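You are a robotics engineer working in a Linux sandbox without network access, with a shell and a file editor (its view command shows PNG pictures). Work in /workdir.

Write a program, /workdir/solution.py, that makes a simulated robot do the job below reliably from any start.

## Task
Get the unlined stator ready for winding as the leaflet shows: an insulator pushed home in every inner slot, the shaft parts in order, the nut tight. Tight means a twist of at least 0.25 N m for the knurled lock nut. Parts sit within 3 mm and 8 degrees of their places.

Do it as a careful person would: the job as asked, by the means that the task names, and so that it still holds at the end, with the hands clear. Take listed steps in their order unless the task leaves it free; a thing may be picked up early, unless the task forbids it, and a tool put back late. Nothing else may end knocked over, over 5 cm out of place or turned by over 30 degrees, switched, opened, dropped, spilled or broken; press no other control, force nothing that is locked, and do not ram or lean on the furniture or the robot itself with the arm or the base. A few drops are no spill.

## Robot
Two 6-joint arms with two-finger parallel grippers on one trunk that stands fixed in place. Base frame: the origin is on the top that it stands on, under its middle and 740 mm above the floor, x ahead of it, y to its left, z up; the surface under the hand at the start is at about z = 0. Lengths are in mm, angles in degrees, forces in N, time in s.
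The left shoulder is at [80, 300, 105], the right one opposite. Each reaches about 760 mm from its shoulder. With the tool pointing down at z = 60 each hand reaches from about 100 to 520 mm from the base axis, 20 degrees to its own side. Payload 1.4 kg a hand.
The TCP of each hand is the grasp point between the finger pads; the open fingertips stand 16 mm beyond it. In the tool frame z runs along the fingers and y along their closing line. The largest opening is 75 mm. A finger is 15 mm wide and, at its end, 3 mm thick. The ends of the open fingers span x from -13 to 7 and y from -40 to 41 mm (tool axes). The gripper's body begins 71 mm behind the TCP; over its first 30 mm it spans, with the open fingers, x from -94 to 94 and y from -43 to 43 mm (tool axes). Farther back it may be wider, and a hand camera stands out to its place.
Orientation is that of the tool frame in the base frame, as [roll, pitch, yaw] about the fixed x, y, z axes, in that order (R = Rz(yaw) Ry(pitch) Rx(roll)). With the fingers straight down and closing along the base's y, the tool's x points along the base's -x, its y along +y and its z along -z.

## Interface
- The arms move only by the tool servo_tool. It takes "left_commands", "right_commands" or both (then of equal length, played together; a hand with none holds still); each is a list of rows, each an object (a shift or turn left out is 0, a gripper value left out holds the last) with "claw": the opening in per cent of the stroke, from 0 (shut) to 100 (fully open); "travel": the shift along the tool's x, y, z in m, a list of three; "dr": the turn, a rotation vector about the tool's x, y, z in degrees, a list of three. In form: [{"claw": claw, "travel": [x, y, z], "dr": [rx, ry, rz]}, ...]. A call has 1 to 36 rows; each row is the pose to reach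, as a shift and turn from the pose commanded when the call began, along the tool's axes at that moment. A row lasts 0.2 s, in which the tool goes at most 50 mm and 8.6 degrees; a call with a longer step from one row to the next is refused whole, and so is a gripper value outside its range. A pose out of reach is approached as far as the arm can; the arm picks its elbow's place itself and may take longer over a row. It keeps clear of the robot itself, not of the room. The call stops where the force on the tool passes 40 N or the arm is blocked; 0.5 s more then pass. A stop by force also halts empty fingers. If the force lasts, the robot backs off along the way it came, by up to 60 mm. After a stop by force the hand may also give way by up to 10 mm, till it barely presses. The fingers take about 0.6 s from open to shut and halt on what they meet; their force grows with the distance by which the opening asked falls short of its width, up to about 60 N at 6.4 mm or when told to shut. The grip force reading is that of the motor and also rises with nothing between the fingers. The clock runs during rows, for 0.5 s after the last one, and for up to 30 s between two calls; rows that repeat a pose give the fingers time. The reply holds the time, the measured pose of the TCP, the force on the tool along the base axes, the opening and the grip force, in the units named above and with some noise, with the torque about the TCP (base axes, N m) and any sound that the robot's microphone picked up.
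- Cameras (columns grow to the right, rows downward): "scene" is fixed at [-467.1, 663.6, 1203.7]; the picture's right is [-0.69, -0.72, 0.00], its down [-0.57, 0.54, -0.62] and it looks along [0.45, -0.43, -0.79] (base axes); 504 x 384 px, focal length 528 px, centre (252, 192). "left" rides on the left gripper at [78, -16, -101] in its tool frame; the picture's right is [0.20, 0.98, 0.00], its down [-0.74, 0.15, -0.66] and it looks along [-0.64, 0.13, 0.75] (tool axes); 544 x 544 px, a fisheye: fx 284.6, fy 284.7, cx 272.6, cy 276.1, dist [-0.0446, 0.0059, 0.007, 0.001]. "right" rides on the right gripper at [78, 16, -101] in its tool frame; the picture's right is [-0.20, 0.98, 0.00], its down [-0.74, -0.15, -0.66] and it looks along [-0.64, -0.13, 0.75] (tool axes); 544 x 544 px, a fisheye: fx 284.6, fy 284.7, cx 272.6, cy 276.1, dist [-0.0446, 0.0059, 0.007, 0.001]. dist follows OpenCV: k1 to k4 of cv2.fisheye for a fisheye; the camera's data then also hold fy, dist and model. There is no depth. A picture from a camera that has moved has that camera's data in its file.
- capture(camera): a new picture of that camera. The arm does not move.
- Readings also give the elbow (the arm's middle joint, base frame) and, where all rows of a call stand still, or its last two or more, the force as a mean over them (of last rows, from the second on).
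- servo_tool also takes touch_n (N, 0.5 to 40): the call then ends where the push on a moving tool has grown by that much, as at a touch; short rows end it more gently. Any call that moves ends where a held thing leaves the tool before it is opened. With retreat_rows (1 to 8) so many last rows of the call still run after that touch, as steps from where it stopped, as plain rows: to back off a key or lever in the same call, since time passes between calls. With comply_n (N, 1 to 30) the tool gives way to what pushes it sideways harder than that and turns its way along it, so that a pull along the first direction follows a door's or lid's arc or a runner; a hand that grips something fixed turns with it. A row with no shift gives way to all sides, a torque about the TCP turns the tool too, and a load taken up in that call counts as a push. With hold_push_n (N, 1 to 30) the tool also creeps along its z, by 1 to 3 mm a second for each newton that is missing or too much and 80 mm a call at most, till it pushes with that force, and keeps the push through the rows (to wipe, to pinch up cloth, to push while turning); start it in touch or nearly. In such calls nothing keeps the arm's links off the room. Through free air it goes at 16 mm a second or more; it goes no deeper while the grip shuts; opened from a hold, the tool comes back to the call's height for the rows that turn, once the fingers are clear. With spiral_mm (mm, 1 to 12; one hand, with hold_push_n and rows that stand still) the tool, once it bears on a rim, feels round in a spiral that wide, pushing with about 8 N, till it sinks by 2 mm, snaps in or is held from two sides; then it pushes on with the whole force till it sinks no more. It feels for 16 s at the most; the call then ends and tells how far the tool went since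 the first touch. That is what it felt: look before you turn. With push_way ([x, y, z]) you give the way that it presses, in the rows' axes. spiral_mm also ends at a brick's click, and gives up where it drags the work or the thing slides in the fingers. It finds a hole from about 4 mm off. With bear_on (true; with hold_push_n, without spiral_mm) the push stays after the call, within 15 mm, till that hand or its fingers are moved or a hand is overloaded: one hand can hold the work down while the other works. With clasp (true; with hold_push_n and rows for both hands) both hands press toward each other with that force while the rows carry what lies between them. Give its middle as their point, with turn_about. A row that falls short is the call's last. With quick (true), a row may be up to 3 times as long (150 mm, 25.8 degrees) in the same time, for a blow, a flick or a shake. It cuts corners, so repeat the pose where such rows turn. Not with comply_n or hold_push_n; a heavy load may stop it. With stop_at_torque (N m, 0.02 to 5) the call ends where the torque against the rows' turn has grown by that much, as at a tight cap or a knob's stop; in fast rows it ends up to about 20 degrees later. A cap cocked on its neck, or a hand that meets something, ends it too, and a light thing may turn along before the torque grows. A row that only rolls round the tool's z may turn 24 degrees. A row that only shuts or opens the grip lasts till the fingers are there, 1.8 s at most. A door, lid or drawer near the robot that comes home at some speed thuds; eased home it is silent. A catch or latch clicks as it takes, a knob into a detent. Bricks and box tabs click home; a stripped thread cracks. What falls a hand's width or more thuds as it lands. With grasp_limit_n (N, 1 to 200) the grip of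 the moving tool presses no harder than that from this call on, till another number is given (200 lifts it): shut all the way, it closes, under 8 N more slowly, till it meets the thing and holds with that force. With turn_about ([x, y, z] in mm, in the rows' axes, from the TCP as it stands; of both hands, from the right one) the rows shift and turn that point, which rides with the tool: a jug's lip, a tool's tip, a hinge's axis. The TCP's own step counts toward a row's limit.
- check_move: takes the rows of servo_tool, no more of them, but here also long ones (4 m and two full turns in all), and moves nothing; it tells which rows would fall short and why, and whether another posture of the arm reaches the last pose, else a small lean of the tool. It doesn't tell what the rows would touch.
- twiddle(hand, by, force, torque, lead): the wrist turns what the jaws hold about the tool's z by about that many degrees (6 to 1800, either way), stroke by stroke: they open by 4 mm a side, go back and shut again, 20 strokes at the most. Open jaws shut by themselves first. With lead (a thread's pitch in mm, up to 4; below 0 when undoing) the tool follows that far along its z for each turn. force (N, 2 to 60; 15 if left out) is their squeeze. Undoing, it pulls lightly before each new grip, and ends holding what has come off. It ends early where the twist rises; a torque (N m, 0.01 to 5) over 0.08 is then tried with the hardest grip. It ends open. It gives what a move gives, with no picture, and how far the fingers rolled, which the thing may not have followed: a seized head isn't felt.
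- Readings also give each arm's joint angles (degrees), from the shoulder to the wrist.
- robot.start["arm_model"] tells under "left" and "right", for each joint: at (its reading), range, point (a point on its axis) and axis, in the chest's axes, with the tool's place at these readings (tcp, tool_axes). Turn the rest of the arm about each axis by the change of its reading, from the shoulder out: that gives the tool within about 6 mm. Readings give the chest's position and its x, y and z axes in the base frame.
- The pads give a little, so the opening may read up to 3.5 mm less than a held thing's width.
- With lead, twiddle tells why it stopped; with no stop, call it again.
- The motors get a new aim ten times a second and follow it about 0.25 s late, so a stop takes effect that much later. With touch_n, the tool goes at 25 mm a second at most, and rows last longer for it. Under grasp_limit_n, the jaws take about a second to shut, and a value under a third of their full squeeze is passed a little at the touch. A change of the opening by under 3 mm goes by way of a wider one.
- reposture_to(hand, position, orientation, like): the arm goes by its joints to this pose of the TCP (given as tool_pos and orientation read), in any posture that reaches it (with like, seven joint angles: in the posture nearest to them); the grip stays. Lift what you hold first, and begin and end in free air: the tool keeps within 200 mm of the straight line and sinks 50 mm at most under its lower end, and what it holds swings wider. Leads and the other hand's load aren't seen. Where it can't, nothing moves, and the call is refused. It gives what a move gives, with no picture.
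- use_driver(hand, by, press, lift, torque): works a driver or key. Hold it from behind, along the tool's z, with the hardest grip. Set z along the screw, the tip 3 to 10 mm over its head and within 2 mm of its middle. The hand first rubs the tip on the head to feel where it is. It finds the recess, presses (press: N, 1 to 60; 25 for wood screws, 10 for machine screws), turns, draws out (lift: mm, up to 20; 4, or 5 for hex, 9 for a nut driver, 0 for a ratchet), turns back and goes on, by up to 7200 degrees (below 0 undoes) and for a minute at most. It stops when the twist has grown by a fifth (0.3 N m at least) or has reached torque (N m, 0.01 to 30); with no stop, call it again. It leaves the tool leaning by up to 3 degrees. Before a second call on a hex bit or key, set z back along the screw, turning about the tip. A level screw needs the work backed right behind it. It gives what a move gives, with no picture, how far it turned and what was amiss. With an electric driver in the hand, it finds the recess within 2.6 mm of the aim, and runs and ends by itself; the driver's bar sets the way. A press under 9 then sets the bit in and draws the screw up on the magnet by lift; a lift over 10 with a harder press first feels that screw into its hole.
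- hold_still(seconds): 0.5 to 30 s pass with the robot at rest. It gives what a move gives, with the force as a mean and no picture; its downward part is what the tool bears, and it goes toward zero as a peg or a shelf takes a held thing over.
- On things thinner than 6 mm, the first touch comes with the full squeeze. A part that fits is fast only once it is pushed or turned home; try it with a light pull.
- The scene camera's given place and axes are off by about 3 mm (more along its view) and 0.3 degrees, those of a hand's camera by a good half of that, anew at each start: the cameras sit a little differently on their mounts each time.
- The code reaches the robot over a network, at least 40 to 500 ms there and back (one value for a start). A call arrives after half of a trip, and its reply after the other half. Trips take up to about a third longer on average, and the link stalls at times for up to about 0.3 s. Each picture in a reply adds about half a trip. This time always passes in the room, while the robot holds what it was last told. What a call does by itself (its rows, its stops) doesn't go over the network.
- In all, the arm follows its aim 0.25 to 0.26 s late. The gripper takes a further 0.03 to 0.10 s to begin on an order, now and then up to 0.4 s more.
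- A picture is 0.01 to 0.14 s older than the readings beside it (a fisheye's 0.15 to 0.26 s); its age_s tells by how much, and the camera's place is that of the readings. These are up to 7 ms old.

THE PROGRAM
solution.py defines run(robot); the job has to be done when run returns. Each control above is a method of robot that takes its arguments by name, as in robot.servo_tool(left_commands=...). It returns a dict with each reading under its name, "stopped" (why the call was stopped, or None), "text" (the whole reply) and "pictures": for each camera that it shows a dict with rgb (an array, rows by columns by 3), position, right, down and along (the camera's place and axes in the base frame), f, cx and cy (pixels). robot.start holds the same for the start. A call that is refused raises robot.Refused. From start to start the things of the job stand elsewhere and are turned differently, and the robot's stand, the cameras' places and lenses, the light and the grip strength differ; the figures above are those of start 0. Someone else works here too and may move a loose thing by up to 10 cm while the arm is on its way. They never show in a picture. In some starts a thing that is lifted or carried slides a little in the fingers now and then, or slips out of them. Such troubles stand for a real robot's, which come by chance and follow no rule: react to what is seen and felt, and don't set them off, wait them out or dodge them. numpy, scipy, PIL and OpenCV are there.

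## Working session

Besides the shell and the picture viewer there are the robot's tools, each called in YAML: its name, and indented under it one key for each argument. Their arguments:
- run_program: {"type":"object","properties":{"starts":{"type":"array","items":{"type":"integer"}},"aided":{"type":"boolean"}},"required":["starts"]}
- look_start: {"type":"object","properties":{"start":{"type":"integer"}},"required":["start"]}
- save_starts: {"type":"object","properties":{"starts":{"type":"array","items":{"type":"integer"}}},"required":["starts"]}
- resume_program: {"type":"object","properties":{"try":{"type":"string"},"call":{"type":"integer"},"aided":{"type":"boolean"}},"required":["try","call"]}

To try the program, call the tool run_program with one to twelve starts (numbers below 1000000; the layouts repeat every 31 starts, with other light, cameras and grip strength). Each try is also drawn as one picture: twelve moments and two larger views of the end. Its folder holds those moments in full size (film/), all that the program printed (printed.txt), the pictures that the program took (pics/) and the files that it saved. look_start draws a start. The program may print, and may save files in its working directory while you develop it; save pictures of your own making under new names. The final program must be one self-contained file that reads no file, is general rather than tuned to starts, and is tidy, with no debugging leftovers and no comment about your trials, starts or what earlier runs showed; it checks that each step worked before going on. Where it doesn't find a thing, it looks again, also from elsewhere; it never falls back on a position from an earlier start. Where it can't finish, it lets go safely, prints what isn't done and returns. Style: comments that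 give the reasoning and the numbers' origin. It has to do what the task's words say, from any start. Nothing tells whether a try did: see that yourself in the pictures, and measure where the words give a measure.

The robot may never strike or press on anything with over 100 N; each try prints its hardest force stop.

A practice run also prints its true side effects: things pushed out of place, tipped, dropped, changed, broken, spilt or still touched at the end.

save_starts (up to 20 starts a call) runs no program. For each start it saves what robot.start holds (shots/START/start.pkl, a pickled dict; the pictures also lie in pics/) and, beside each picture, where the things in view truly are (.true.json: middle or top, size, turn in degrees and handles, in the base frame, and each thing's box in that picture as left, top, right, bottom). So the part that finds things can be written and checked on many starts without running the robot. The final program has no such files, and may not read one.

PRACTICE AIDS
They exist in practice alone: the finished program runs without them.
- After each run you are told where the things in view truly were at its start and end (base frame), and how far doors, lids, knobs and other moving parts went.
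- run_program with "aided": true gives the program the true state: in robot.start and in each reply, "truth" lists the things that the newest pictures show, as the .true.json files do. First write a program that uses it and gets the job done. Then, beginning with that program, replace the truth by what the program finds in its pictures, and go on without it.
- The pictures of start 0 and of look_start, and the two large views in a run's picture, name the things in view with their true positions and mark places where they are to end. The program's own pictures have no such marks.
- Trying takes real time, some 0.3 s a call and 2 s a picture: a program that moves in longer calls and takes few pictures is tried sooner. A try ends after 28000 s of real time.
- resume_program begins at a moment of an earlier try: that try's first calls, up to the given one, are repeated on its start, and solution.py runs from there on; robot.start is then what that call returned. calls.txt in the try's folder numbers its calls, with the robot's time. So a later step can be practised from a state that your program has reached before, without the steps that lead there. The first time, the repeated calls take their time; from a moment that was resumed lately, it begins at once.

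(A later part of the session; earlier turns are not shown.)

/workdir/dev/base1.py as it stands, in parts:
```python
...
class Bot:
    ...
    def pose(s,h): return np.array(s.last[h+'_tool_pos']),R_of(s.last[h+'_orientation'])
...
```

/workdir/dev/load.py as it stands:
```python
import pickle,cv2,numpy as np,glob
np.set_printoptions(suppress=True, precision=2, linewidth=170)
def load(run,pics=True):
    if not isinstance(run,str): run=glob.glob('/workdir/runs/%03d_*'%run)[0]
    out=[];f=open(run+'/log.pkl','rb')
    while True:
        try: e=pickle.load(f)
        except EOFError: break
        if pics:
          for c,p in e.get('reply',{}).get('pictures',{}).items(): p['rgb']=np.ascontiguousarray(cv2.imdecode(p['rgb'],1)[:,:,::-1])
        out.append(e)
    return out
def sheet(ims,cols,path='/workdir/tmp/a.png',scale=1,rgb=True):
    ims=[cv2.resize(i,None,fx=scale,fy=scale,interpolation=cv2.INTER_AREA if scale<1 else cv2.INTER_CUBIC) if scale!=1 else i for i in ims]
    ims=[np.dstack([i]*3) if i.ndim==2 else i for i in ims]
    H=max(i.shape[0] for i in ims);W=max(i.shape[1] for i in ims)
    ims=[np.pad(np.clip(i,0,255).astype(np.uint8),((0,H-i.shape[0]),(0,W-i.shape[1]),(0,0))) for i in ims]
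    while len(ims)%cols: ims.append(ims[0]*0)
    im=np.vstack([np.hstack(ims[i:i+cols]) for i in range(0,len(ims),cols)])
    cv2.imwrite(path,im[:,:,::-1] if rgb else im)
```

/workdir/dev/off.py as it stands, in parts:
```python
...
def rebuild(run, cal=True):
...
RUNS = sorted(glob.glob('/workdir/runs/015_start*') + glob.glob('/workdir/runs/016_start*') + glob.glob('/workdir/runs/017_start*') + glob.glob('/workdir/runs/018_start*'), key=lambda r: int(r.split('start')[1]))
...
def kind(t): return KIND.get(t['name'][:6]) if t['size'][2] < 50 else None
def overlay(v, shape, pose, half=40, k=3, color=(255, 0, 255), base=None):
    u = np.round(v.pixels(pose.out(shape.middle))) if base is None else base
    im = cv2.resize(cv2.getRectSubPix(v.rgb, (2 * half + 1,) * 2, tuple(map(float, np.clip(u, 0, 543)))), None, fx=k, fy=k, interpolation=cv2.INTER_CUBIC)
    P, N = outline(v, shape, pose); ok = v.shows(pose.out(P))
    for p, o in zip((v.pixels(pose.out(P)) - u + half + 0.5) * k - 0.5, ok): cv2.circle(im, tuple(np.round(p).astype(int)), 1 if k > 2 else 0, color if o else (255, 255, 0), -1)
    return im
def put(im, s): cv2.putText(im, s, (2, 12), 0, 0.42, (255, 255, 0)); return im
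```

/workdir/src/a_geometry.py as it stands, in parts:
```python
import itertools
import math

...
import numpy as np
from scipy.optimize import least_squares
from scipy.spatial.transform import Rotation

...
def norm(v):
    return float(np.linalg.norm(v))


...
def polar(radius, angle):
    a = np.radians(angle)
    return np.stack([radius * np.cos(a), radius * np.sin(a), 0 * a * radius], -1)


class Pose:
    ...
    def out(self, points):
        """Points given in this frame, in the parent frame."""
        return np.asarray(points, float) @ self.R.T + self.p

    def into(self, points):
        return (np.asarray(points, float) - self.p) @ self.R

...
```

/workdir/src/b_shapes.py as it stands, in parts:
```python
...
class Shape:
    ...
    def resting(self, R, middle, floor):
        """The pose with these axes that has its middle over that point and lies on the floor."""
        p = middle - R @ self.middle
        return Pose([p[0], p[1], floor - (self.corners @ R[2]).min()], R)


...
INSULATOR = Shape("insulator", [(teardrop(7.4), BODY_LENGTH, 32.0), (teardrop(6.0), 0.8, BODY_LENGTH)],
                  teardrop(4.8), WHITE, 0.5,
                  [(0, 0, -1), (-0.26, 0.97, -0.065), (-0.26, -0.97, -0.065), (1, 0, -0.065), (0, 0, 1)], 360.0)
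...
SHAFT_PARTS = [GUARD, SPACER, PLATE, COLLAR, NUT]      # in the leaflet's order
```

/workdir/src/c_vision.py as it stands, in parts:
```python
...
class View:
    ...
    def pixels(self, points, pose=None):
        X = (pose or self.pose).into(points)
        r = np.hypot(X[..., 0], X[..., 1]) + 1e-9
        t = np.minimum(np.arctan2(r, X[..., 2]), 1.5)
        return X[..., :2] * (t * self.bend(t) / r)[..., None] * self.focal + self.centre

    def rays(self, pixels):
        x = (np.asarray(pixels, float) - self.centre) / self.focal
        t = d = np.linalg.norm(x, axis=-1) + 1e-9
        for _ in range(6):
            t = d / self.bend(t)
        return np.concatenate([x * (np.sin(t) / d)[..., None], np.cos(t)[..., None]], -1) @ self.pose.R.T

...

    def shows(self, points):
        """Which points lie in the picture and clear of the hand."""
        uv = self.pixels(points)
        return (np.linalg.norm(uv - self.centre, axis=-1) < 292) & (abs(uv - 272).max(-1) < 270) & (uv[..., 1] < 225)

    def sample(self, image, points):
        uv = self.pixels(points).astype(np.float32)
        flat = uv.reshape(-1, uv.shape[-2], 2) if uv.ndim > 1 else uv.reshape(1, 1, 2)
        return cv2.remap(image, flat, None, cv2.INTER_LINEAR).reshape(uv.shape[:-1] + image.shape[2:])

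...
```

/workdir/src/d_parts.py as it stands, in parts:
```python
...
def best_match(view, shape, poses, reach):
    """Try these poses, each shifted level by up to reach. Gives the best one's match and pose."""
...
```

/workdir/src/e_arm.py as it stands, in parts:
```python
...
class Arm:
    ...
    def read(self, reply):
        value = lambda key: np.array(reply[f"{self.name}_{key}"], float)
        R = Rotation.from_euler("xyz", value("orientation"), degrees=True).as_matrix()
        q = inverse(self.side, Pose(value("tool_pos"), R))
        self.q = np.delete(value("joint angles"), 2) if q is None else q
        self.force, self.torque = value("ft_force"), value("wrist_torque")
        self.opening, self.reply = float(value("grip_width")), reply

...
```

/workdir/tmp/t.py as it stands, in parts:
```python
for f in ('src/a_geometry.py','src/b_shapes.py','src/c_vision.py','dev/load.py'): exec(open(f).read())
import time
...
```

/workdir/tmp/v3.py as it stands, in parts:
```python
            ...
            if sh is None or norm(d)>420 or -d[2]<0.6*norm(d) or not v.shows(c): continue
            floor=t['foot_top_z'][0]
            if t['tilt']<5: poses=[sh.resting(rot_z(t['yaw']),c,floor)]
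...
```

```bash
cd /workdir && python3 - <<'EOF'
s=open('src/a_geometry.py').read()
s=s.replace("import itertools\n","import functools\nimport itertools\n").replace("from scipy.optimize import least_squares\n","from scipy.optimize import least_squares, linear_sum_assignment\nfrom scipy.spatial import ConvexHull\n")
open('src/a_geometry.py','w').write(s)
s=open('src/b_shapes.py').read()
s+='''class Solids:
    """Some convex bodies, each given by its corners."""

    def __init__(self, bodies):
        faces = [np.unique(ConvexHull(body).equations.round(5), axis=0) for body in bodies]
        self.corners, self.faces = np.concatenate(bodies), np.concatenate(faces)
        self.firsts = np.cumsum([0] + [len(f) for f in faces[:-1]])

    def outside(self, points):
        return points @ self.faces[:, :3].T + self.faces[:, 3]

    def gap(self, points):
        """How far the nearest of these points is from the bodies, or a little less."""
        return float(np.maximum.reduceat(self.outside(points), self.firsts, 1).min()) if len(points) else 99.0

    def hide(self, eye, points, margin):
        """Which points lie behind one of the bodies, grown by margin, as seen from eye."""
        near, far = self.outside(eye) - margin, self.outside(points) - margin
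        cross = near / (near - far + 1e-9)
        enter = np.maximum.reduceat(np.where(far < near, cross, 0), self.firsts, 1)
        leave = np.minimum.reduceat(np.where(far >= near, cross, 1), self.firsts, 1)
        return (enter < np.minimum(leave, 1)).any(1)


def block(xs, ys, zs):
    return np.array(list(itertools.product(xs, ys, zs)), float)


def finger_bodies(opening):
    """The fingers in the tool frame: flat wedges, 3 mm thick at the tip and 25 mm at the root."""
    profile = [(4, 16), (10, -65), (-97, -65), (-97, -53), (-9, 16)]
    finger = np.array([(x, opening / 2 + thick * (3 + 0.28 * (16 - z)), z) for x, z in profile for thick in (0, 1)])
    return [finger, finger * [1, -1, 1], block((-100, 10), (-43, 43), (-65, -101))]


@functools.cache
def fingers(opening):
    return Solids(finger_bodies(opening))


@functools.cache
def hand(side, opening):
    """The whole hand in the tool frame: fingers and palm, wrist, camera and its stalk."""
    wrist = np.array([[x - 44, y, z] for x, y, _ in polar(36.0, np.arange(0, 360, 45.0)) for z in (-100, -200)])
    return Solids(finger_bodies(opening) + [wrist, block((68, 110), (-31 * side, -side), (-97, -139)),
                                            block((-20, 72), (-31 * side, 15 * side), (-108, -139))])


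'''
open('src/b_shapes.py','w').write(s)
s=open('src/c_vision.py').read()
old=s[s.index("    def shows(self"):s.index("    def sample")]
new='''    def shows(self, points, margin=2.5):
        """Which points lie in the picture and are not hidden by the hand."""
        points, seat = np.asarray(points, float), self.arm.model.seat
        uv = self.pixels(points)
        in_tool = seat.out(self.pose.into(points.reshape(-1, 3)))
        hidden = fingers(round(self.opening)).hide(seat.p, in_tool, margin).reshape(points.shape[:-1])
        return (np.linalg.norm(uv - self.centre, axis=-1) < 292) & (abs(uv - 272).max(-1) < 269) & ~hidden

'''
s=s.replace(old,new)
open('src/c_vision.py','w').write(s)
EOF
cat > tmp/v5.py <<'EOF'
exec(open('dev/off.py').read())
ims=[]
for run in RUNS[:3]:
    arms,stator,views,truth=rebuild(run)
    for v in (views[0],views[14]):
        uv=np.stack(np.meshgrid(np.arange(544),np.arange(544)),-1)
        m=v.shows(v.pose.p+400*v.rays(uv)).astype(np.uint8)
        im=v.rgb.copy();cv2.drawContours(im,cv2.findContours(m,cv2.RETR_LIST,1)[0],-1,(255,0,255));ims.append(im)
sheet(ims,3)
EOF
python3 tmp/v5.py
```

```text
(no output)
```

View /workdir/tmp/a.png

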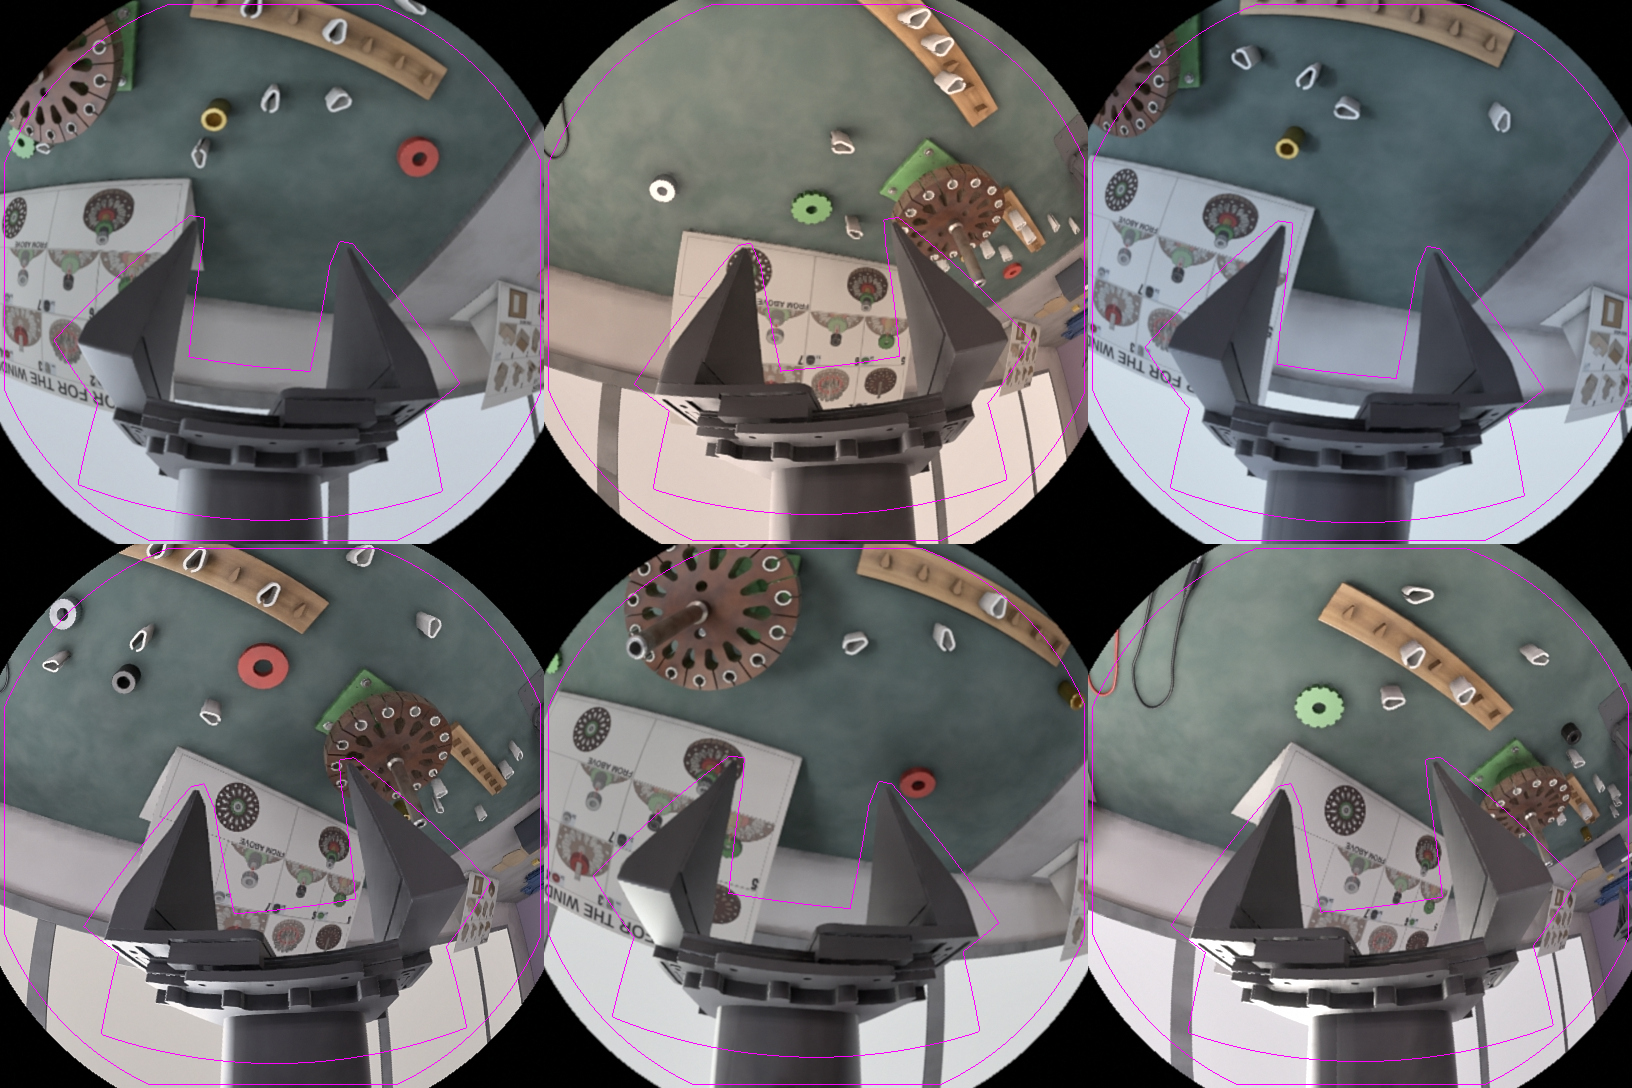

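```bash
cd /workdir && python3 - <<'EOF'
s=open('src/c_vision.py').read()
s=s.replace("return (np.linalg.norm(uv - self.centre, axis=-1) < 292) & (abs(uv - 272).max(-1) < 269) & ~hidden",
"""# The lens lights a circle of 300 px; the wrist fills the picture below row 400.
        return (np.linalg.norm(uv - self.centre, axis=-1) < 294) & (abs(uv - [272, 201]) < [269, 199]).all(-1) & ~hidden""")
open('src/c_vision.py','w').write(s)
EOF
cat > tmp/v6.py <<'EOF'
exec(open('dev/off.py').read())
step=4.0
X,Y=np.meshgrid(np.arange(-60,700,step),np.arange(-780,860,step),indexing='ij')
G=np.stack([X,Y,0*X],-1)
ims=[]
for run in RUNS[:4]:
    t0=time.time();arms,stator,views,truth=rebuild(run)
    best=np.full(X.shape,1e9);comp=np.zeros(X.shape+(3,));seen=np.zeros(X.shape);nb=seen*0;nw=seen*0
    for a in arms:
        smp=[]
        for v in views:
            if v.arm is not a: continue
            d=G-v.pose.p;r=np.linalg.norm(d,axis=-1);m=(r<2.0*v.pose.p[2])
            m[m]=v.shows(G[m],5)
            c=v.sample(cv2.GaussianBlur(v.rgb,(0,0),1.0),G);l=np.log(c+12.)
            smp.append((m,l));u=m&(r<best);best[u]=r[u];comp[u]=c[u]
        L=np.concatenate([l[m&(X>50)&(X<400)] for m,l in smp]);print(a.name,np.exp(np.median(L,0))-12)
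        for m,l in smp:
            ref=np.median(L,0);d=l-ref
            if m.sum()<100: continue
            rg=d[...,0]-d[...,1];bg=d[...,2]-d[...,1];lum=d[...,1]
            b=m&(abs(rg)<0.16)&(abs(bg)<0.16)&(lum<0.55)&(lum>-0.7)
            seen+=m;nb+=b;nw+=m&(rg>0.3)&(bg<-0.1)
    f=lambda im:np.ascontiguousarray(im[::-1,::-1])
    ims+=[f(comp),f(np.dstack([255*nw/np.maximum(seen,1),255*nb/np.maximum(seen,1),120*(seen==0)]))]
    print(run,time.time()-t0)
sheet(ims,2,scale=2)
EOF
python3 tmp/v6.py
```

```text
left [88. 96. 94.]
right [116. 116. 104.]
/workdir/runs/015_start0 1.7628893852233887
left [77. 89. 94.]
right [ 95. 104. 102.]
/workdir/runs/015_start1 1.5756332874298096
left [86. 89. 84.]
right [107. 113. 107.]
/workdir/runs/015_start3 1.8678309917449951
left [91. 96. 87.]
right [86. 94. 86.]
/workdir/runs/015_start4 1.9820425510406494
```

View /workdir/tmp/a.png

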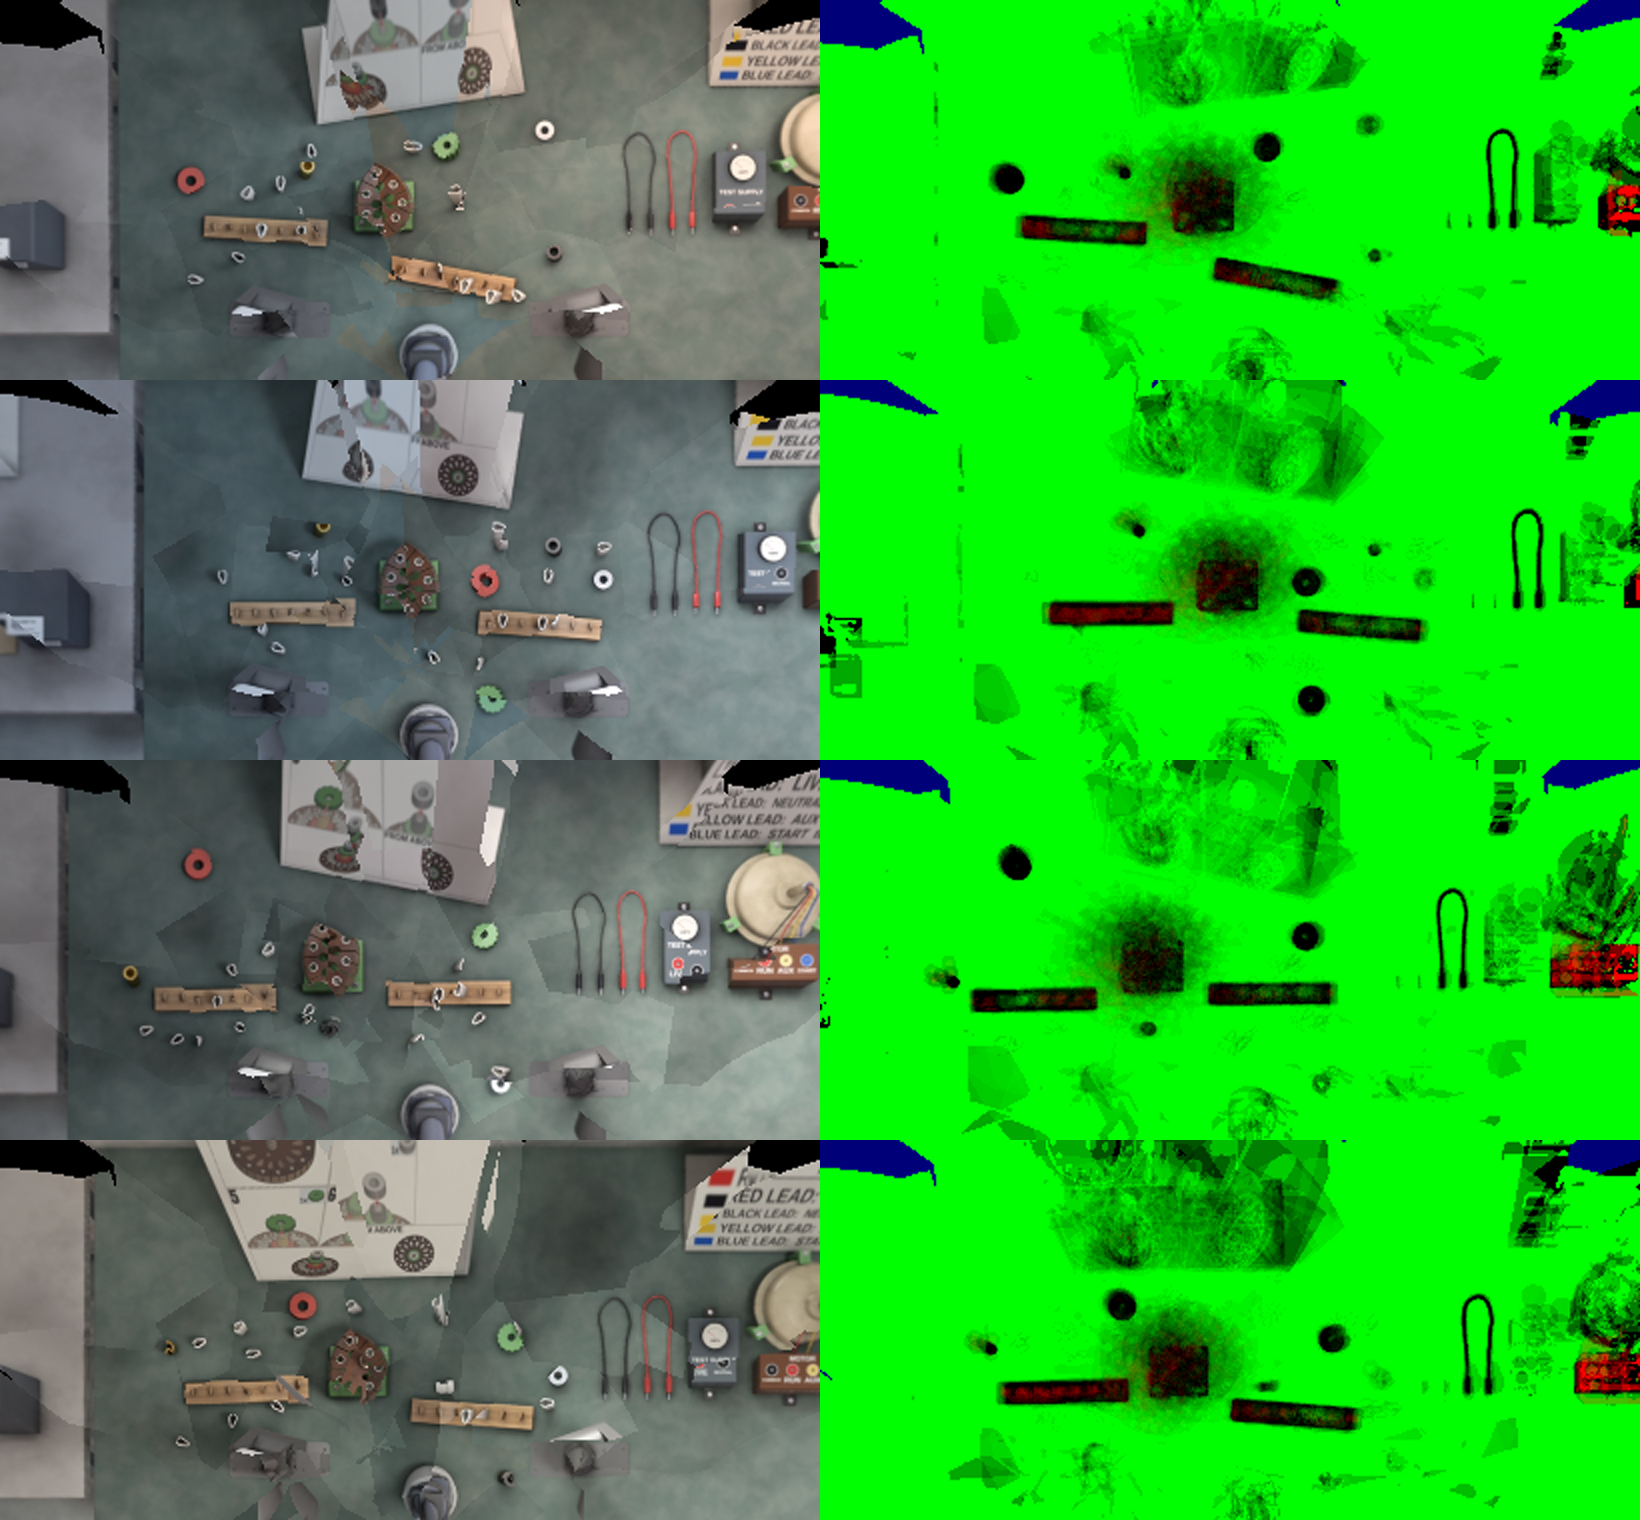

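```bash
cd /workdir && cat > tmp/v6.py <<'EOF'
exec(open('dev/off.py').read())
import warnings;warnings.simplefilter('ignore')
step=4.0
X,Y=np.meshgrid(np.arange(-20,640,step),np.arange(-640,800,step),indexing='ij')
G=np.stack([X,Y,0*X],-1)
ims=[]
for run in RUNS:
    t0=time.time();arms,stator,views,truth=rebuild(run)
    A=[]
    for v in views:
        d=G-v.pose.p;r=np.linalg.norm(d,axis=-1);m=(r<1.9*v.pose.p[2])
        m[m]=v.shows(G[m],5)
        l=np.log(v.sample(cv2.GaussianBlur(v.rgb,(0,0),1.0),G)+np.float32(12))
        k=m&(X>90)&(X<410)&(np.linalg.norm(G-stator.p,axis=-1)>150)&(Y>-450)&(Y<560)
        if k.sum()<600: continue
        l=l-np.median(l[k],0);l[~m]=np.nan;A.append(l)
    M=np.nan_to_num(np.nanmedian(A,0),nan=1)
    f=lambda im:np.ascontiguousarray(im[::-1,::-1])
    green=M[...,1]-(M[...,0]+M[...,2])/2
    ims+=[f(128+200*M),f(128+1000*green),f(128+400*(M[...,0]-M[...,2]))]
    print(run,time.time()-t0)
sheet(ims,3,scale=1.3)
EOF
python3 tmp/v6.py
```

```text
/workdir/runs/015_start0 1.9721097946166992
/workdir/runs/015_start1 2.193925380706787
/workdir/runs/015_start3 2.165562868118286
/workdir/runs/015_start4 2.1050875186920166
/workdir/runs/015_start5 1.7161822319030762
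/workdir/runs/015_start6 1.789543628692627
/workdir/runs/015_start7 2.0838770866394043
/workdir/runs/015_start8 2.0038704872131348
```

View /workdir/tmp/a.png

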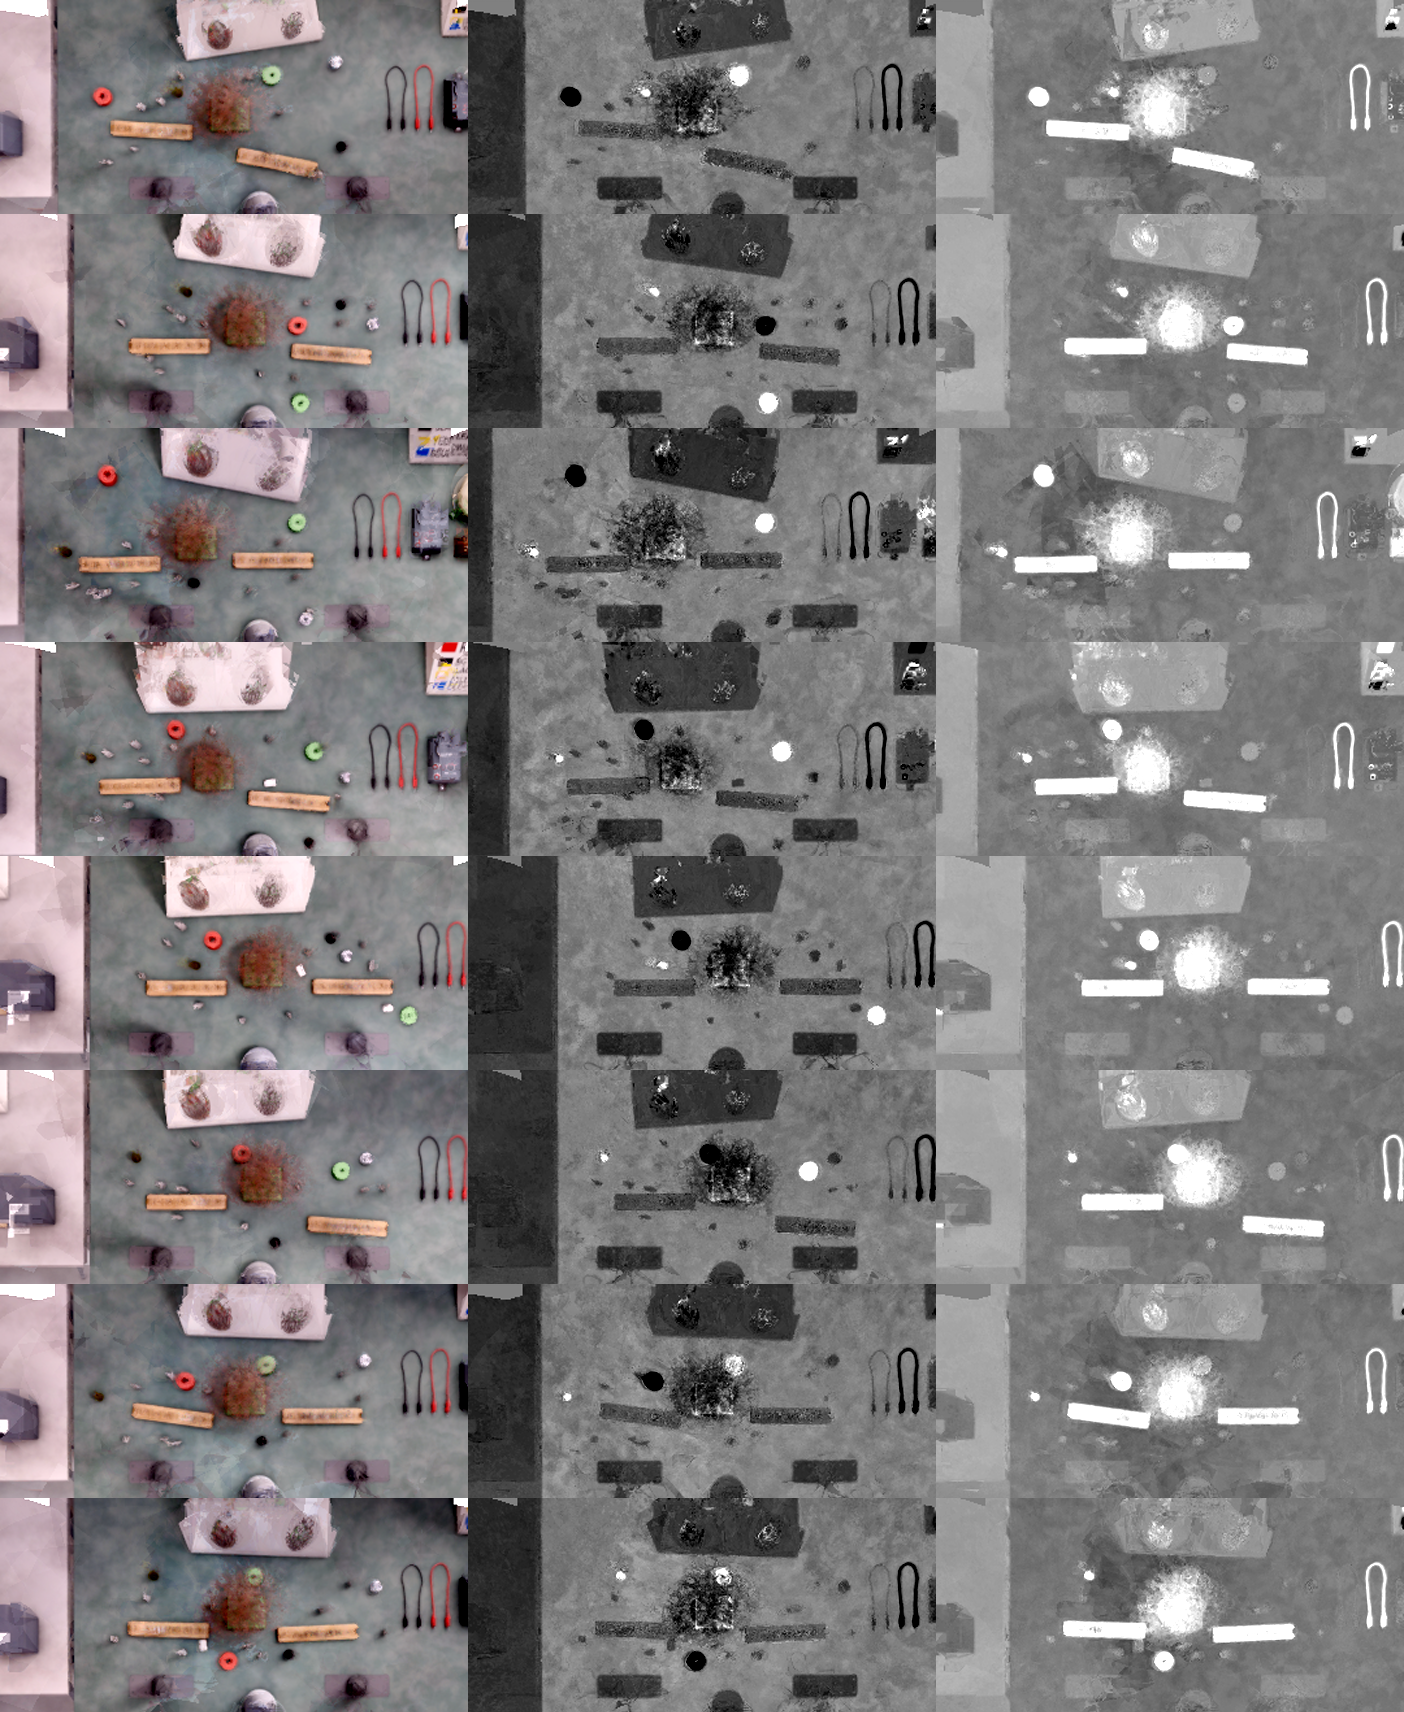

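```bash
cd /workdir && cat > tmp/v7.py <<'EOF'
exec(open('dev/off.py').read())
rows={s.name:[] for s in SHAFT_PARTS}
for run in RUNS:
    arms,stator,views,truth=rebuild(run)
    for t in truth:
        sh=kind(t)
        if sh is None or sh is INSULATOR: continue
        c=np.array(t['centre']);vs=sorted([v for v in views if v.shows(c,25)],key=lambda v:norm(c-v.pose.p))
        v=vs[len(rows[sh.name])%3]
        sc,P=best_match(v,sh,[sh.resting(np.eye(3),c,t['foot_top_z'][0])],5)
        print(run[-2:],sh.name[:5],t['size'],t['foot_top_z'],t['tilt'],t['yaw'],'%.2f'%sc,(P.p-c)[:2],end=' | ')
        rows[sh.name].append(put(overlay(v,sh,P,40,3),'%.2f'%sc))
    print()
sheet(sum([(r*7)[:7] for r in rows.values()],[]),7)
EOF
python3 tmp/v7.py | cut -c1-420
```

```text
t0 red h [52.0, 52.0, 12.0] [0.0, 12.0] 0 -139.0 0.57 [-1.2  0.6] | t0 brass [25.0, 24.0, 34.0] [0.0, 34.0] 0 120.0 0.42 [ 1.2 -0.7] | t0 green [54.0, 53.0, 10.0] [0.0, 10.0] 0 106.0 0.62 [2.3 0.1] | 
t1 red h [52.0, 52.0, 12.0] [0.0, 12.0] 0 -91.0 0.69 [1.2 1.1] | t1 brass [25.0, 24.0, 34.0] [0.0, 34.0] 0 175.0 0.59 [-0.8 -0.9] | 
t3 red h [52.0, 52.0, 12.0] [0.0, 12.0] 0 2.0 0.58 [1.6 1.7] | t3 brass [25.0, 24.0, 34.0] [0.0, 34.0] 0 49.0 0.54 [-1.5  3.2] | t3 green [54.0, 53.0, 10.0] [0.0, 10.0] 0 0.0 0.64 [3.2 0.6] | t3 black [30.0, 29.0, 20.0] [0.0, 20.0] 0 177.0 0.48 [-0.8  1.6] | t3 lock  [36.0, 34.0, 14.0] [0.0, 14.0] 0 -175.0 0.85 [-2.  -2.9] | 
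t4 red h [52.0, 52.0, 12.0] [0.0, 12.0] 0 -98.0 0.70 [-0.2  0.4] | t4 brass [25.0, 24.0, 34.0] [0.0, 34.0] 0 119.0 0.52 [-0.6  0.9] | 
t5 red h [52.0, 52.0, 12.0] [0.0, 12.0] 0 155.0 0.68 [2.1 0.6] | t5 brass [25.0, 24.0, 34.0] [0.0, 34.0] 0 -78.0 0.50 [2.5 0.4] | t5 green [54.0, 53.0, 10.0] [0.0, 10.0] 0 56.0 0.62 [-0.5 -2.8] | t5 black [30.0, 29.0, 20.0] [0.0, 20.0] 0 136.0 0.43 [-8.1 -4.4] | 
t6 red h [52.0, 52.0, 12.0] [0.0, 12.0] 0 123.0 0.65 [0.5 0.2] | t6 brass [25.0, 24.0, 34.0] [0.0, 34.0] 0 106.0 0.46 [ 2.2 -1.4] | t6 green [54.0, 53.0, 10.0] [0.0, 10.0] 0 18.0 0.72 [ 1.3 -1.4] | t6 black [30.0, 29.0, 20.0] [0.0, 20.0] 0 -142.0 0.61 [ 0.9 -0.3] | t6 lock  [36.0, 34.0, 14.0] [0.0, 14.0] 0 151.0 0.75 [ 2.8 -2.8] | 
t7 red h [52.0, 52.0, 12.0] [0.0, 12.0] 0 112.0 0.52 [-0.8  2.1] | t7 brass [25.0, 24.0, 34.0] [0.0, 34.0] 0 27.0 0.57 [-0.3  2.6] | t7 green [54.0, 53.0, 10.0] [0.0, 10.0] 0 -15.0 0.73 [1.9 0.9] | t7 black [30.0, 29.0, 20.0] [0.0, 20.0] 0 -42.0 0.41 [-3.3  6.6] | 
t8 red h [52.0, 52.0, 12.0] [0.0, 12.0] 0 6.0 0.66 [-0.2  0.7] | t8 brass [25.0, 24.0, 34.0] [0.0, 34.0] 0 -136.0 0.49 [1.5 1. ] | t8 green [54.0, 53.0, 10.0] [0.0, 10.0] 0 122.0 0.76 [ 0.9 -0.4] | 
```

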